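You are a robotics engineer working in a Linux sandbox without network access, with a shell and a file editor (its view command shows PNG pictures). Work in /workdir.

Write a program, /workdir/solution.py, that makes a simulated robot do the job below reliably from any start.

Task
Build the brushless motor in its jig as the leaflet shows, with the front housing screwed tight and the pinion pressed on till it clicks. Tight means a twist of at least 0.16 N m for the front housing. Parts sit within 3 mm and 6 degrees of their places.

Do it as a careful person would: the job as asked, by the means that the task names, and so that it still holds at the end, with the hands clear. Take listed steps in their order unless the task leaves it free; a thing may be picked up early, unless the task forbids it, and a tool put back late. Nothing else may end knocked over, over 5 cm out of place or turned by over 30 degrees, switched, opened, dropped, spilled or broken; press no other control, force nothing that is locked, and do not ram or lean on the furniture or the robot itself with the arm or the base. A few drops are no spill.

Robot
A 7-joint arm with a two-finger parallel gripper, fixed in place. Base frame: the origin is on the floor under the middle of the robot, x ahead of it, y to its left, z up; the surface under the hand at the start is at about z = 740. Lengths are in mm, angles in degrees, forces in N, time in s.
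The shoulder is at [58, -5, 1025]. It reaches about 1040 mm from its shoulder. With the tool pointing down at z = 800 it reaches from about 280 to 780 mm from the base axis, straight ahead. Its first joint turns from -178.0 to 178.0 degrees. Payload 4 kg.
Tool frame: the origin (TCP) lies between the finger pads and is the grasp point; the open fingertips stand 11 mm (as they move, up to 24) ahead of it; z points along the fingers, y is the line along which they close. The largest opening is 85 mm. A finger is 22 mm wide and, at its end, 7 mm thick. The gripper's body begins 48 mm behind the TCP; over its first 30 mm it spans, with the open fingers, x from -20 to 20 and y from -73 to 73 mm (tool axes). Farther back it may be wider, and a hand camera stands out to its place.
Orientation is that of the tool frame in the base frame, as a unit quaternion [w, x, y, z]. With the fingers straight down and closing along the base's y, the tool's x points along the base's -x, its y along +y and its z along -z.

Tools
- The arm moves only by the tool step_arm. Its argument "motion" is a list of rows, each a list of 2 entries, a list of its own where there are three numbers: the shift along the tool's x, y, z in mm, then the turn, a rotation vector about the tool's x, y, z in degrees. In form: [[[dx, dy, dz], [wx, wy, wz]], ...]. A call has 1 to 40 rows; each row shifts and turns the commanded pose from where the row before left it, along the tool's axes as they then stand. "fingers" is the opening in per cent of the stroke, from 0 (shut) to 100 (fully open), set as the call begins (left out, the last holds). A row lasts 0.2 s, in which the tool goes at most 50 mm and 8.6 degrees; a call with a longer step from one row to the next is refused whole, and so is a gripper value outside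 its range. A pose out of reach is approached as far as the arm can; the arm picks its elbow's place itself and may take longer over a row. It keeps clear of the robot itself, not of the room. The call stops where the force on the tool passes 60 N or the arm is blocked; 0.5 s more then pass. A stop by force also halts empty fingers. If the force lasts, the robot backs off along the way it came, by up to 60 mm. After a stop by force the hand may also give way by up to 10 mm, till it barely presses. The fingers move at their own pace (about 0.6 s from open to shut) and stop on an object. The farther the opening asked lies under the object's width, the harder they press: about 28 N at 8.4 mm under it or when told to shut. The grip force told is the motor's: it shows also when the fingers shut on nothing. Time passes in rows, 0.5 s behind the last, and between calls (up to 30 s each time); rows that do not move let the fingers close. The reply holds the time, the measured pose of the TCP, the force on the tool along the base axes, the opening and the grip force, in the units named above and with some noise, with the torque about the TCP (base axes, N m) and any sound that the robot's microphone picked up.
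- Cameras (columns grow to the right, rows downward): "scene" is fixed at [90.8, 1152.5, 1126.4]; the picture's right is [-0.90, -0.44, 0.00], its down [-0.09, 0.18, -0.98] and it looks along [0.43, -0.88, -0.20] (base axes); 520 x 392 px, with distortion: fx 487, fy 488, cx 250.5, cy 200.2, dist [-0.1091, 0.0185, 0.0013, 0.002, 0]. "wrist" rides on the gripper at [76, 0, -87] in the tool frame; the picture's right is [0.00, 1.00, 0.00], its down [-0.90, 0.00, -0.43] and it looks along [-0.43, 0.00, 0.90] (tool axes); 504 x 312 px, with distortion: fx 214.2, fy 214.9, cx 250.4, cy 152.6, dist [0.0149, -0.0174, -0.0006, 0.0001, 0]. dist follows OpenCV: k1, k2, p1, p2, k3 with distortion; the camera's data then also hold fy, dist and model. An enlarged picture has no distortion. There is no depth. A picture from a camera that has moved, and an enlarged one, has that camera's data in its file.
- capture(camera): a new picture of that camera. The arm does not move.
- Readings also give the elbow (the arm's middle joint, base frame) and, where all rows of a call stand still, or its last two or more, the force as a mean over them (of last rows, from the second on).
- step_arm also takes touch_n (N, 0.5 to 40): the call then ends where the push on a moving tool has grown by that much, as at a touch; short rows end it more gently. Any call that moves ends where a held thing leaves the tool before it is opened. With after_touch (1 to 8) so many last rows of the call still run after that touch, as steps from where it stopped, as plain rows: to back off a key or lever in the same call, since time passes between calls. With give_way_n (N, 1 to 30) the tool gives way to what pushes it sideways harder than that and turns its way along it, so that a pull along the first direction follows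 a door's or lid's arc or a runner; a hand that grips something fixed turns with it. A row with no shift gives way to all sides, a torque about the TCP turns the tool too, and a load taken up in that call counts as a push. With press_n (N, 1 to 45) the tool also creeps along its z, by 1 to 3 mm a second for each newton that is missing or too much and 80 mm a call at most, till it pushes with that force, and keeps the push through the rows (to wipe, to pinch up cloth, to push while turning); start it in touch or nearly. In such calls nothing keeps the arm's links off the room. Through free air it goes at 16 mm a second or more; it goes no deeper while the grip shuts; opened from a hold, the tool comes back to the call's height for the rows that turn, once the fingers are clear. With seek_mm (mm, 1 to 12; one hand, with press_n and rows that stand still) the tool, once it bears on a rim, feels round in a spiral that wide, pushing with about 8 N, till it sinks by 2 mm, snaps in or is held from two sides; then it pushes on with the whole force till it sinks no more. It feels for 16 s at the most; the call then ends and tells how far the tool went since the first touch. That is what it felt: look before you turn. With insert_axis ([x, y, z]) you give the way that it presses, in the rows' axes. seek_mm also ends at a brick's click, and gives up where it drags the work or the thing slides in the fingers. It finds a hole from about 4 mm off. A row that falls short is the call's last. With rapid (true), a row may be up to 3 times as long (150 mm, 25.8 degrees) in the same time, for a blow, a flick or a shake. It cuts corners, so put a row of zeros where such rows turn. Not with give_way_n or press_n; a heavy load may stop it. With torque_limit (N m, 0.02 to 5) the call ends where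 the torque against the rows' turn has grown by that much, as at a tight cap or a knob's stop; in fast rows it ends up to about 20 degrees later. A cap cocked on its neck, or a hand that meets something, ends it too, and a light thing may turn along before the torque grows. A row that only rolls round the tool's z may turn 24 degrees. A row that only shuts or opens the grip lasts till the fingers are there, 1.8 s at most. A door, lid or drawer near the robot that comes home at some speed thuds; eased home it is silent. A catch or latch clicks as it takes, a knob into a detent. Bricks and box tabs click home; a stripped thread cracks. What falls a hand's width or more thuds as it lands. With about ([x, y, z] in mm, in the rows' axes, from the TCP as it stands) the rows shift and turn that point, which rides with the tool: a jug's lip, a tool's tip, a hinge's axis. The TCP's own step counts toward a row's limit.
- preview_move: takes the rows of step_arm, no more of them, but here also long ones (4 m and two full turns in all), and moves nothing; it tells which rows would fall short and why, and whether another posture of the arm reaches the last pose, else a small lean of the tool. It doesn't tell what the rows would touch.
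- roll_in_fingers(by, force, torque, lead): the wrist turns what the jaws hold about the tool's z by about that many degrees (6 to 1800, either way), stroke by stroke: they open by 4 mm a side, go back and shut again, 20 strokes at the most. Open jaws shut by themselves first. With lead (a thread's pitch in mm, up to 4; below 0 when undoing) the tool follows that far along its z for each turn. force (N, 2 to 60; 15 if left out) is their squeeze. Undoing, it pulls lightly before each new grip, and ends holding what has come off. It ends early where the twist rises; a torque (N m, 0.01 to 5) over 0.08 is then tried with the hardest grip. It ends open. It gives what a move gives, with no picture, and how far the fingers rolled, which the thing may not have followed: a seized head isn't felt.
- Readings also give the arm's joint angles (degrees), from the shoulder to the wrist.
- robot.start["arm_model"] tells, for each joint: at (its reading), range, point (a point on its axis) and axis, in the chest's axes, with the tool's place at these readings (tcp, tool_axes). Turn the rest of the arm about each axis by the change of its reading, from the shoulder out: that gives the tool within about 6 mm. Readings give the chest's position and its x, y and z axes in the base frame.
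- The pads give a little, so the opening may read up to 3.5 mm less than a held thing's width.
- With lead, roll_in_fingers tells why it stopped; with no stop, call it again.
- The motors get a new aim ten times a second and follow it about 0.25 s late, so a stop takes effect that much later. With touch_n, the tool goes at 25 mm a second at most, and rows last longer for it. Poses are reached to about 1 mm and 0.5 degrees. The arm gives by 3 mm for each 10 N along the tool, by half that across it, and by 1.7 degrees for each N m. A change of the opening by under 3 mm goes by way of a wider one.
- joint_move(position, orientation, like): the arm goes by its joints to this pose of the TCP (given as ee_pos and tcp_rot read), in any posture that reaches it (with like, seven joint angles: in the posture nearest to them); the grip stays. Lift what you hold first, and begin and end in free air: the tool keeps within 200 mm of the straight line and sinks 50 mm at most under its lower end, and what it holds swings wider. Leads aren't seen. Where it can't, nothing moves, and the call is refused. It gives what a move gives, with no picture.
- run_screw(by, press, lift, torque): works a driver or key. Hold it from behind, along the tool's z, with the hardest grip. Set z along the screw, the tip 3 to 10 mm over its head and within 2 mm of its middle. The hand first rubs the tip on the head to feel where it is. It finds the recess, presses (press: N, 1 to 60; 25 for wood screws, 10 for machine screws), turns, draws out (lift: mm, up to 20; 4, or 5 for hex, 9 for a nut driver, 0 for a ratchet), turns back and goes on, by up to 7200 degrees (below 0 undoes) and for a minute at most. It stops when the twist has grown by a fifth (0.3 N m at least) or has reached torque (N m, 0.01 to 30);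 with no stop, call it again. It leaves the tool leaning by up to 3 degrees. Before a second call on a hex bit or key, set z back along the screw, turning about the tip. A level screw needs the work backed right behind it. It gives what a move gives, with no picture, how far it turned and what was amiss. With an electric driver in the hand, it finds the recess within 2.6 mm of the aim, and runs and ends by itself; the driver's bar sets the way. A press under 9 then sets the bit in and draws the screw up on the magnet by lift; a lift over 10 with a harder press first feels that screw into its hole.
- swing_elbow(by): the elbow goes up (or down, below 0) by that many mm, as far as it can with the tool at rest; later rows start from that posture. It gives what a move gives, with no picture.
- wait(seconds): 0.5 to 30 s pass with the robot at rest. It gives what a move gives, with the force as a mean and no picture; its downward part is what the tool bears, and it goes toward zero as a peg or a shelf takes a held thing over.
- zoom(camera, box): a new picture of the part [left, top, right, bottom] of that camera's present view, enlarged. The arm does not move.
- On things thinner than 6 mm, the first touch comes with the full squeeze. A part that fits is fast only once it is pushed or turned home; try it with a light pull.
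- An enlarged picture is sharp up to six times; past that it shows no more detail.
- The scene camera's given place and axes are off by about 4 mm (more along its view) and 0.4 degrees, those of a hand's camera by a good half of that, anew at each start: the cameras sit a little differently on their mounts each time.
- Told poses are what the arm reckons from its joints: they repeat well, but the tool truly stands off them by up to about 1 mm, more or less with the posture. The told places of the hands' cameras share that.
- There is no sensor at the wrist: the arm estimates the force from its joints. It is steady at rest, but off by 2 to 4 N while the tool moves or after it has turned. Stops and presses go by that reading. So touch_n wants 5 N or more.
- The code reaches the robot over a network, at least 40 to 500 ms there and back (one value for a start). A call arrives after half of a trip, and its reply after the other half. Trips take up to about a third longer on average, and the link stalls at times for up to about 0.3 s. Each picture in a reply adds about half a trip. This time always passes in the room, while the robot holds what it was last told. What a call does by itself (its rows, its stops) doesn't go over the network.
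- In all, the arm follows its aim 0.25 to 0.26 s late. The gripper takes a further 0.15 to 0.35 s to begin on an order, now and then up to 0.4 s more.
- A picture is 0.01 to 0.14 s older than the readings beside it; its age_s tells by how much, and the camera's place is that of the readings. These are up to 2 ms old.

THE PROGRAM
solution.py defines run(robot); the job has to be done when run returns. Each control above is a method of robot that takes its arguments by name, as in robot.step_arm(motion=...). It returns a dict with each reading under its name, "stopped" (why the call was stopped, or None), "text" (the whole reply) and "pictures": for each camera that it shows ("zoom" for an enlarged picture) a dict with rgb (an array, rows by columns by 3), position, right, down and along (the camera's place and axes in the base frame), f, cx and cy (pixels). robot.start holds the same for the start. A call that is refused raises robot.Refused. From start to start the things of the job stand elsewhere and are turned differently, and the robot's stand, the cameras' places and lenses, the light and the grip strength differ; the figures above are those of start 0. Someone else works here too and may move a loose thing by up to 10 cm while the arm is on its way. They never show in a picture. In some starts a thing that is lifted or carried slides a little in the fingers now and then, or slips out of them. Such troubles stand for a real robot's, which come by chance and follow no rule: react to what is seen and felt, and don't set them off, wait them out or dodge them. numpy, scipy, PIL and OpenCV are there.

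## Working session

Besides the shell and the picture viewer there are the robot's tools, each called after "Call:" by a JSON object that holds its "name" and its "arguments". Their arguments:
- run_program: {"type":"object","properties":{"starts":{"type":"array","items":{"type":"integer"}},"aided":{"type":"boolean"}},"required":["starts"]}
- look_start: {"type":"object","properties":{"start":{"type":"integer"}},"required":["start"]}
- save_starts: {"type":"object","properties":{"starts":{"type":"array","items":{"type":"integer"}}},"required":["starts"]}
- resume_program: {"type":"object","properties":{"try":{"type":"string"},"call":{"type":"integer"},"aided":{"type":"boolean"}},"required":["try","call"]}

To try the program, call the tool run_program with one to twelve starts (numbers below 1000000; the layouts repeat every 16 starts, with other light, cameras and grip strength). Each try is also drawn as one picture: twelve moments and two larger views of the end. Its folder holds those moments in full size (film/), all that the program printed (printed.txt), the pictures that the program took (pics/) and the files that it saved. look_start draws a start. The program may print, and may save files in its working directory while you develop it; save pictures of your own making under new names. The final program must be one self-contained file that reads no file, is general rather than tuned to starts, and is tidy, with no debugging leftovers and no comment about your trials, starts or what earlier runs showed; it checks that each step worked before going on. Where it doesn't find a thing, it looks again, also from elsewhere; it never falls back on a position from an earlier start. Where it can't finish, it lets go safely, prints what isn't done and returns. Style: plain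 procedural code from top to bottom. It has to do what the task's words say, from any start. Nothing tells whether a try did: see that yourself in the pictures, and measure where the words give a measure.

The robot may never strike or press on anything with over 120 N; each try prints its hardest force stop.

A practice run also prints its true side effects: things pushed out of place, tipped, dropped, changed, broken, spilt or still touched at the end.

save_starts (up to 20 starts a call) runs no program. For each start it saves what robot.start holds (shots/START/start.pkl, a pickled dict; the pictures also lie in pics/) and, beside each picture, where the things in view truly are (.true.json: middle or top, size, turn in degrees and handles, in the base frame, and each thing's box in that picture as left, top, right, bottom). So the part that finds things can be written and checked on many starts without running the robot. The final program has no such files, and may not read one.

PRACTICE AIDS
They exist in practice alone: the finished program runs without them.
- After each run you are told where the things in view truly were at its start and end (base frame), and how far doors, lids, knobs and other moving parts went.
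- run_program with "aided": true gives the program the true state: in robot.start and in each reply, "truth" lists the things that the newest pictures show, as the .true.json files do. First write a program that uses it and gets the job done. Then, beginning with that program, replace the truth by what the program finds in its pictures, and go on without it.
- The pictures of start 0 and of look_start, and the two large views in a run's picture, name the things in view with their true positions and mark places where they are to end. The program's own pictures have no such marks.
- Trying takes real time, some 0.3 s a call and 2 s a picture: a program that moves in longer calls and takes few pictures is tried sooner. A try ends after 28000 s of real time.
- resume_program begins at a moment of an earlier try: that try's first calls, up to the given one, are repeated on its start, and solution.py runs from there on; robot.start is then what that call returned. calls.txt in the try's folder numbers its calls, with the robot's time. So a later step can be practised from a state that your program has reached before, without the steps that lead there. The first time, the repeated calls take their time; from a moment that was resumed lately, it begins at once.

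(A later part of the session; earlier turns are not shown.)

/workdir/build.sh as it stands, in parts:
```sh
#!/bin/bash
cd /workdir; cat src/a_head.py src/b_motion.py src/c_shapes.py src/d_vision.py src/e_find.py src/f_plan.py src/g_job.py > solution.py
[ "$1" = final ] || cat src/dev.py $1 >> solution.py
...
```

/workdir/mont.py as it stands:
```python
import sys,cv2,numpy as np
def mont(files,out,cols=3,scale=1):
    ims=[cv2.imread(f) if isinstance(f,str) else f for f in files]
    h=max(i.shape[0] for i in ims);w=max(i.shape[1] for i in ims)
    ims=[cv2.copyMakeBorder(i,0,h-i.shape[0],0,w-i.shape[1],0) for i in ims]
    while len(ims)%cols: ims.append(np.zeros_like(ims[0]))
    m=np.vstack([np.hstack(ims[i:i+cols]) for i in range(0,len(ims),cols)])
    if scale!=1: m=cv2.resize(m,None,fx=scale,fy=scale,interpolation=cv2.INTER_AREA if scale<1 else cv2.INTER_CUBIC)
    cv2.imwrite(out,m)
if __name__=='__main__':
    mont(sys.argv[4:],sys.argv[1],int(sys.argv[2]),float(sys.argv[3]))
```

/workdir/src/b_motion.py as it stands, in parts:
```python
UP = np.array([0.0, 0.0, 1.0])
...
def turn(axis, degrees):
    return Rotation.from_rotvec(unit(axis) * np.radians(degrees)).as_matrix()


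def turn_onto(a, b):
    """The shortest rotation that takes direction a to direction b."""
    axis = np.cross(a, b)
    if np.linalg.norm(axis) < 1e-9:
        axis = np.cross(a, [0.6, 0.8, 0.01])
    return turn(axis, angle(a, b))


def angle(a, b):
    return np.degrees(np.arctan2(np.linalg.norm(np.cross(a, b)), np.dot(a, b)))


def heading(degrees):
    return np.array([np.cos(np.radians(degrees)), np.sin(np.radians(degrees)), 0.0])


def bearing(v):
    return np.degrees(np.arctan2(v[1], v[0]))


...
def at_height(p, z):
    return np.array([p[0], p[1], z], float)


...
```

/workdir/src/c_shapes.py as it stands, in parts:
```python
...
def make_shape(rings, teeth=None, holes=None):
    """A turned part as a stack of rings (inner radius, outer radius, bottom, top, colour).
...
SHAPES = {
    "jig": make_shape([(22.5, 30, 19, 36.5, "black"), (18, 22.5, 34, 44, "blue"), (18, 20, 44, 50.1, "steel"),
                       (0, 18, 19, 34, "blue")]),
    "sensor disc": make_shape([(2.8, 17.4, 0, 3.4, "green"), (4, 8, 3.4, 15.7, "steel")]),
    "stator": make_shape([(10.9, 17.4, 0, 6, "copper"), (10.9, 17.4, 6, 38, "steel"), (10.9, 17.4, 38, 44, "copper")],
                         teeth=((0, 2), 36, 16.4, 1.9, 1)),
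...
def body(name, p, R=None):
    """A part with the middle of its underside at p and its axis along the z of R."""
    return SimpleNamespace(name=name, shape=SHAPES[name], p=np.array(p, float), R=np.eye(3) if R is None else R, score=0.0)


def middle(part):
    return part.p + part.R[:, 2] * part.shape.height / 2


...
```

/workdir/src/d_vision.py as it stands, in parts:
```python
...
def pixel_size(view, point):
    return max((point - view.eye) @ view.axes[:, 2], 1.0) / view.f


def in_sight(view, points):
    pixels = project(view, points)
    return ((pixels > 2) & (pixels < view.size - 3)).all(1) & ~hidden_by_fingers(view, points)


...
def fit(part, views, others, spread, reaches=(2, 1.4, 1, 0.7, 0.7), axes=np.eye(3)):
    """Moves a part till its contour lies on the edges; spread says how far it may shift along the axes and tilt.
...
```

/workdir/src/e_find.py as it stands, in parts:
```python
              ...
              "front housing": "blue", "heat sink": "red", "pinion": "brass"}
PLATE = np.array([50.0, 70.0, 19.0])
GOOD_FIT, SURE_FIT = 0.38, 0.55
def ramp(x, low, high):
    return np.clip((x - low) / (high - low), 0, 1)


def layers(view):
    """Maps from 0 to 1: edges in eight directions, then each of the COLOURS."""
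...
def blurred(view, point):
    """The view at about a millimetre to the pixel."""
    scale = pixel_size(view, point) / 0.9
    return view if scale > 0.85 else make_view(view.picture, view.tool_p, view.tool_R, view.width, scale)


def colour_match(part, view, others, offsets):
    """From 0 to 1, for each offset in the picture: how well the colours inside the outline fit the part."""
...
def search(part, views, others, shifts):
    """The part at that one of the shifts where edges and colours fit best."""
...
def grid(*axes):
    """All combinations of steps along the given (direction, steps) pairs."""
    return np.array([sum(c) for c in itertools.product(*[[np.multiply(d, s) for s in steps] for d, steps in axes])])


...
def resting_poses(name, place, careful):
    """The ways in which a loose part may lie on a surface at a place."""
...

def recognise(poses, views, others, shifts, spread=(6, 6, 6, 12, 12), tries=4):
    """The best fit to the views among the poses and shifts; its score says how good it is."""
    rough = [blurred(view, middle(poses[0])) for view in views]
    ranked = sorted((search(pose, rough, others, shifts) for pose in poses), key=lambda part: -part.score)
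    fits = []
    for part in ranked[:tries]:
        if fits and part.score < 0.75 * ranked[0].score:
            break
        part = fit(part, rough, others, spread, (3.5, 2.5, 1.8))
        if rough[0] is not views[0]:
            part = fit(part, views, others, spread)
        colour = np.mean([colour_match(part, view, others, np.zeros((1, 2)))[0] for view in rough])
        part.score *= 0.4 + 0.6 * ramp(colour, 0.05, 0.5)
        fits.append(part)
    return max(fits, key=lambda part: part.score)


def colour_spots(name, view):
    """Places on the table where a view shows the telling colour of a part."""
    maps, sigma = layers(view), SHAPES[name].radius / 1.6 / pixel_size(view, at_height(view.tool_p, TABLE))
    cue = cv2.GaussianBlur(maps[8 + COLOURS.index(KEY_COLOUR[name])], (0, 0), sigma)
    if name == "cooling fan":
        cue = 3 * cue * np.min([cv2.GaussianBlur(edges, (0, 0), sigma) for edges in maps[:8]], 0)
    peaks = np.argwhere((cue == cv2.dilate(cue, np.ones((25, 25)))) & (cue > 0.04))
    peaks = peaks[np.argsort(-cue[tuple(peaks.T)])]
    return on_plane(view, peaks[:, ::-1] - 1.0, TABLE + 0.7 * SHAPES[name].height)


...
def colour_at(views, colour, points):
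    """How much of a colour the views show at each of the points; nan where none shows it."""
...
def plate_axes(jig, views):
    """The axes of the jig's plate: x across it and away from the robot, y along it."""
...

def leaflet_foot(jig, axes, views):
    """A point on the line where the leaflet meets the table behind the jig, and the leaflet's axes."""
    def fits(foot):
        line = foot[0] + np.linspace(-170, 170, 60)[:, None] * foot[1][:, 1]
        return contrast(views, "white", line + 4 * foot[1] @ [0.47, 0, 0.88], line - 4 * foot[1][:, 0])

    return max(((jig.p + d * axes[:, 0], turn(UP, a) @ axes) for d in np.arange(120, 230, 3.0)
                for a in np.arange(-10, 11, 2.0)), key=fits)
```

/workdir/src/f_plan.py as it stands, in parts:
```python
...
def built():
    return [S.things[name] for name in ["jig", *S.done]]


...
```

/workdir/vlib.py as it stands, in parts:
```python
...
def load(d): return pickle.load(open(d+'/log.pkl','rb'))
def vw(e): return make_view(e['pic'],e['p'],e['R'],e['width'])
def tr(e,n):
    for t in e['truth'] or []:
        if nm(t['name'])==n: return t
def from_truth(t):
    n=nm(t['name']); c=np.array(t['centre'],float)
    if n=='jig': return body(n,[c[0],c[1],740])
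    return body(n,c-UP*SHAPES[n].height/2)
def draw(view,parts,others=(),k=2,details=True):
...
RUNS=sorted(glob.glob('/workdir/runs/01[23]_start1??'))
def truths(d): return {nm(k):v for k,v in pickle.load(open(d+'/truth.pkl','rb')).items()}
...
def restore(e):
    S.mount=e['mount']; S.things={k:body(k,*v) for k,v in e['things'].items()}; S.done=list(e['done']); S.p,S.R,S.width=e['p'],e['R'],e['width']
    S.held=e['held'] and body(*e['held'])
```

View /workdir/pics/a.png

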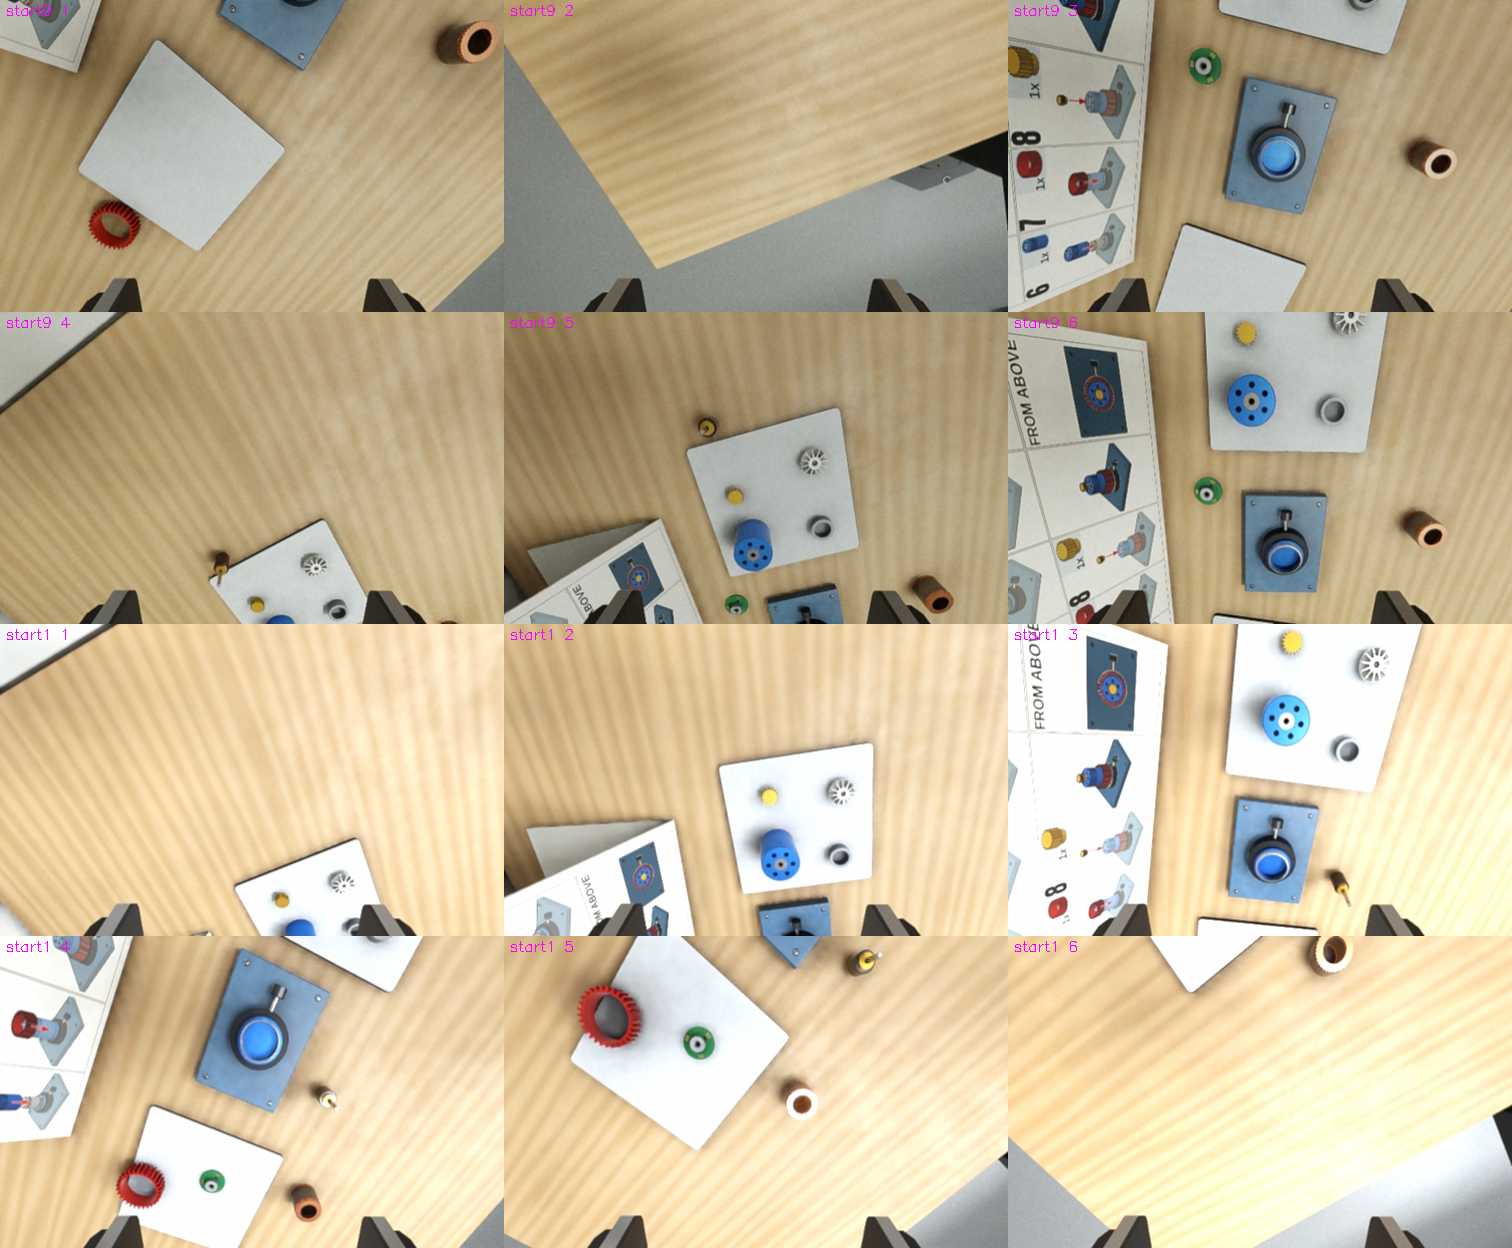

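```bash
cd /workdir && cp -r src /tmp/src_016 && python - <<'E'
import re
s=open('src/e_find.py').read()
old=s[s.index('def recognise('):s.index('def colour_spots(')]
new='''def recognise(poses, views, others, shifts, spread=(6, 6, 6, 12, 12), tries=4):
    """The best fit to the views among the poses and shifts; its score says how good it is."""
    def best(parts, count, share):
        parts = sorted(parts, key=lambda part: -part.score)[:count]
        return [part for part in parts if part.score >= share * parts[0].score]

    rough = [blurred(view, middle(poses[0])) for view in views]
    fits = best([search(pose, rough, others, shifts) for pose in poses], tries, 0.6)
    fits = best([fit(part, rough, others, spread, (3.5, 2.5, 1.8)) for part in fits], 8, 0.7)
    if rough[0] is not views[0]:
        fits = [fit(part, views, others, spread) for part in fits]
    for part in fits:
        colour = np.mean([colour_match(part, view, others, np.zeros((1, 2)))[0] for view in rough])
        part.score *= 0.4 + 0.6 * ramp(colour, 0.05, 0.5)
    return max(fits, key=lambda part: part.score)


'''
s=s.replace(old,new)
s=s.replace('''def leaflet_foot(jig''','''def board_points(jig, axes, views):
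    """Points on the tops of the two boards that lie to either side of the jig."""
    def cells(x, y, step):
        return np.mgrid[-x:x + 1:step, -y:y + 1:step, :1].transpose(1, 2, 3, 0)[:, :, 0]

    def outline(yaw):
        beyond = abs(cells(140, 140, 2) @ turn(UP, yaw)).max(2) - BOARD[0]
        return 1.0 * (abs(beyond + 3) < 3) - 0.94 * (abs(beyond - 3) < 3)

    places = cells(220, 440, 2) @ axes.T + jig.p + BOARD[2] * UP
    white = np.nan_to_num(colour_at(views, "white", places.reshape(-1, 3))).reshape(places.shape[:2])
    yaws = np.arange(-44, 45, 2)
    fits = np.array([cv2.filter2D(white, -1, outline(yaw), borderType=cv2.BORDER_CONSTANT) for yaw in yaws])
    points = []
    for side in (-1, 1):
        beside = (abs((places - jig.p) @ axes - [0, 230 * side, 0]) < 90).all(2)
        k, i, j = np.unravel_index((fits * beside).argmax(), fits.shape)
        points.append(cells(*BOARD[:2], 6).reshape(-1, 3) @ (axes @ turn(UP, yaws[k])).T + places[i, j])
    return np.concatenate(points)


def leaflet_foot(jig''')
s=s.replace('PLATE = np.array([50.0, 70.0, 19.0])','PLATE, BOARD = np.array([50.0, 70.0, 19.0]), np.array([90.0, 90.0, 8.0])')
open('src/e_find.py','w').write(s)
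E
cat > /tmp/r4.py <<'E'
exec(open('/workdir/vlib.py').read())
for d in RUNS:
    L=load(d); T=truths(d); views=[vw(e) for e in L if e['tag']=='survey'][1:]
    jig=from_truth(T['jig']); axes=plate_axes(jig,views); t=time.time(); P=board_points(jig,axes,views).reshape(2,31,31,3)
    out=[]
    for B,n in zip(P,('rotor board','stator board')):
        out.append(((B[15,15]-T[n]['centre'])[:2].round(1).tolist(), round((bearing(B[30,15]-B[15,15])-T[n]['yaw']+45)%90-45,1)))
    print(d[-3:],out,round(time.time()-t,1))
E
OMP_NUM_THREADS=1 python /tmp/r4.py
cat > /tmp/r5.py <<'E'
exec(open('/workdir/vlib.py').read())
for d,i,name in [('016_start9',71,'pinion'),('016_start9',75,'pinion'),('016_start9',86,'pinion'),('016_start15',95,'pinion'),('016_start14',75,'pinion'),('016_start10',76,'front housing'),('016_start1',27,'stator')]:
    L=load('runs/'+d); restore(L[i]); views=[vw(L[i]),vw(L[i+1])]; t=tr(L[i],name); t0=time.time()
    steps=np.arange(-15,16,1.5); shifts=grid(([1,0,0],steps),([0,1,0],steps),(UP,[-8,-4,0,4,9]))
    foot=at_height(t['centre'],740)+[3,0,0]
    poses=resting_poses(name,foot+8*UP,True)
    x=recognise(poses,views,built(),shifts,tries=40)
    print(d,i,'%s t%.0f b%.0f s%.2f |'%((middle(x)-t['centre']).round(1),angle(x.R[:,2],UP),bearing(x.R[:,2]),x.score),t['yaw']-90,round(time.time()-t0,1))
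E
OMP_NUM_THREADS=1 python /tmp/r5.py
```

```text
100 [([2.5, -0.2], np.float64(1.9)), ([0.2, 0.1], np.float64(-1.1))] 2.7
101 [([0.3, -0.0], np.float64(1.0)), ([-0.4, -1.5], np.float64(-0.0))] 2.4
102 [([0.6, -3.3], np.float64(0.1)), ([2.0, -1.7], np.float64(0.1))] 2.5
103 [([2.8, -1.0], np.float64(1.0)), ([2.2, 1.0], np.float64(-1.0))] 2.5
104 [([-0.6, 2.1], np.float64(0.6)), ([-0.5, 2.0], np.float64(-0.4))] 2.3
105 [([0.4, -2.0], np.float64(-1.4)), ([-0.5, -1.7], np.float64(-0.4))] 2.5
106 [([-1.7, -2.0], np.float64(0.6)), ([-0.8, -3.0], np.float64(-0.4))] 2.2
107 [([0.2, -0.0], np.float64(1.0)), ([-0.2, 0.0], np.float64(1.0))] 2.9
108 [([0.7, 1.6], np.float64(1.1)), ([-0.6, -0.7], np.float64(0.1))] 2.4
109 [([1.4, 0.2], np.float64(-0.8)), ([0.6, -0.7], np.float64(0.2))] 2.5
110 [([0.7, 2.0], np.float64(0.2)), ([-0.7, 2.1], np.float64(1.2))] 2.4
111 [([1.1, -3.0], np.float64(-0.9)), ([3.6, -1.7], np.float64(0.1))] 2.6
112 [([0.0, 1.5], np.float64(-0.3)), ([-2.3, 2.0], np.float64(-0.3))] 2.7
113 [([1.9, -0.4], np.float64(0.1)), ([2.9, 2.0], np.float64(0.1))] 3.3
114 [([-1.1, -2.0], np.float64(1.7)), ([-0.9, -4.0], np.float64(1.7))] 3.4
115 [([1.2, -2.3], np.float64(-0.0)), ([3.1, -1.9], np.float64(-1.0))] 4.6
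016_start9 71 [ 0.7  0.7 -0.4] t93 b-107 s0.29 | 72.0 2.6
016_start9 75 [ 0.8  0.7 -0.5] t93 b-106 s0.29 | 72.0 3.0
016_start9 86 [0.2 0.3 0.9] t93 b-106 s0.28 | 72.0 2.8
016_start15 95 [-0.5 -0.2 -1.7] t90 b-91 s0.57 | -92.0 3.2
016_start14 75 [ 0.1 -0.2 -0.3] t87 b-89 s0.51 | -90.0 2.9
016_start10 76 [ 0.7 -0.3  2.5] t90 b125 s0.57 | -55.0 1.6
016_start1 27 [-0.2  0.1 -1.2] t90 b1 s0.60 | 1.0 1.9
```

```bash
cd /workdir && cat > /tmp/r6.py <<'E'
exec(open('/workdir/vlib.py').read())
d,i,name='016_start9',71,'pinion'
L=load('runs/'+d); restore(L[i]); views=[vw(L[i]),vw(L[i+1])]; t=tr(L[i],name)
steps=np.arange(-15,16,1.5); shifts=grid(([1,0,0],steps),([0,1,0],steps),(UP,[-8,-4,0,4,9]))
ax=heading(72); p0=body(name,np.array(t['centre'])-8*ax,turn_onto(UP,ax))
rough=[blurred(v,middle(p0)) for v in views]
p=search(p0,rough,built(),shifts); q=fit(p,rough,built(),(6,6,6,12,12),(3.5,2.5,1.8)); r=fit(q,views,built(),(6,6,6,12,12)); u=fit(p0,views,built(),(6,6,6,12,12)); w=fit(p0,rough,built(),(6,6,6,12,12),(3.5,2.5,1.8))
for x in (p,q,r,u,w): print('%s t%.0f b%.0f s%.2f |'%((middle(x)-t['centre']).round(1),angle(x.R[:,2],UP),bearing(x.R[:,2]),x.score))
print(search(p0,rough,built(),shifts*0).score,[colour_match(p0,v,(),np.zeros((1,2))) for v in rough])
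a=np.hstack([cv2.resize(draw(v,[u]),(756,468)) for v in views])
b=np.hstack([cv2.resize(draw(v,[p],k=8,details=False),(756,468)) for v in rough])
c=np.hstack([cv2.resize(cv2.cvtColor((x*255).astype(np.uint8),cv2.COLOR_GRAY2BGR),(756,468)) for x in (layers(rough[0])[:8].max(0),layers(rough[0])[12])])
cv2.imwrite('pics/a.png',np.vstack([a,b,c]))
E
rm -f pics/a.png; OMP_NUM_THREADS=1 python /tmp/r6.py
```

```text
[0. 0. 0.] t90 b72 s0.34 |
[ 1.   0.8 -1.3] t86 b71 s0.37 |
[ 0.7  0.8 -1.4] t86 b72 s0.52 |
[ 0.3  0.3 -0. ] t87 b72 s0.51 |
[ 1.   0.8 -1.3] t86 b71 s0.37 |
0.3352593346889327 [array([0.81029416]), array([0.90145946])]
```

View /workdir/pics/a.png

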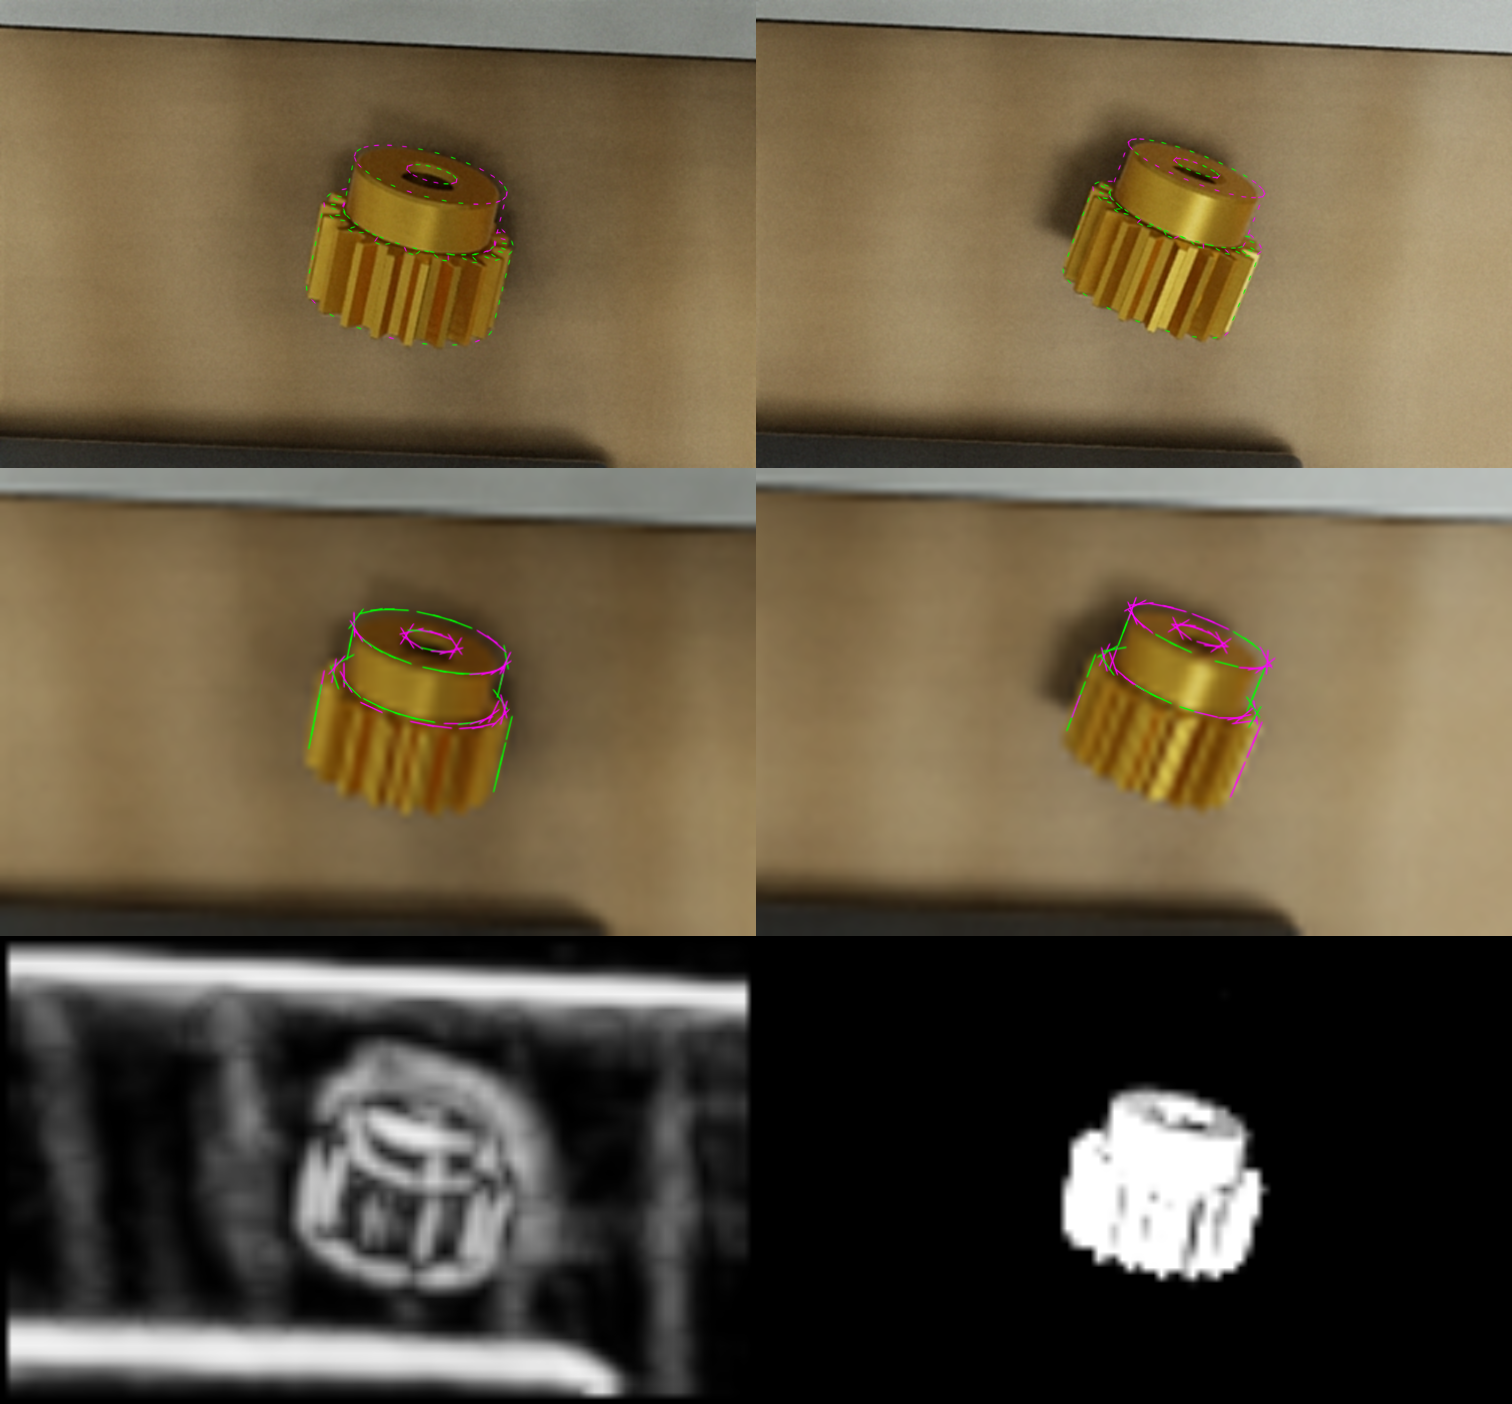

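```bash
cd /workdir && cat > /tmp/r7.py <<'E'
exec(open('/workdir/vlib.py').read())
def collect(name):
    out=[]
    for d in sorted(glob.glob('runs/01[56]_*')):
        L=load(d)
        for i,e in enumerate(L):
            t=tr(e,name)
            if t and t.get('tilt',0)>80 and not e['held']:
                restore(e); v=vw(e)
                if pixel_size(v,np.array(t['centre']))<0.35 and in_sight(v,np.array([t['centre']],float))[0]: out.append((d,i,v,t))
    return out
def start(name,t):
    ax=heading(t['yaw']-90); return body(name,np.array(t['centre'])-SHAPES[name].height/2*ax,turn_onto(UP,ax))
def score(name,C,show=False):
    sc=[]
    for d,i,v,t in C:
        p=fit(start(name,t),[v],(),(2,2,2,4,4)); sc.append(p.score)
    if show: print(np.round(sc,2))
    return np.mean(sc)
C=collect('pinion'); print(len(C)); score('pinion',C,True)
C=C[::2]
for hub in (7.5,7.75,8):
  for h0,H in ((6,16),(5.5,15.5),(5.5,16),(5,15),(5,15.5)):
    SHAPES['pinion']=make_shape([(2.6, hub, 0, h0, "brass"), (0, 10, h0, H, "brass")], teeth=((1,), 18, 8.1, 1.8, 0.8))
    print(hub,h0,H,round(score('pinion',C),3))
E
OMP_NUM_THREADS=1 python /tmp/r7.py
```

```text
32
[0.6  0.65 0.8  0.83 0.6  0.56 0.82 0.86 0.19 0.17 0.31 0.34 0.36 0.23
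 0.29 0.33 0.64 0.68 0.65 0.73 0.63 0.56 0.56 0.46 0.54 0.55 0.53 0.55
 0.53 0.55 0.56 0.51]
7.5 6 16 0.556
7.5 5.5 15.5 0.557
7.5 5.5 16 0.544
7.5 5 15 0.548
7.5 5 15.5 0.554
7.75 6 16 0.559
7.75 5.5 15.5 0.557
7.75 5.5 16 0.54
7.75 5 15 0.558
7.75 5 15.5 0.562
8 6 16 0.538
8 5.5 15.5 0.543
8 5.5 16 0.524
8 5 15 0.552
8 5 15.5 0.545
```

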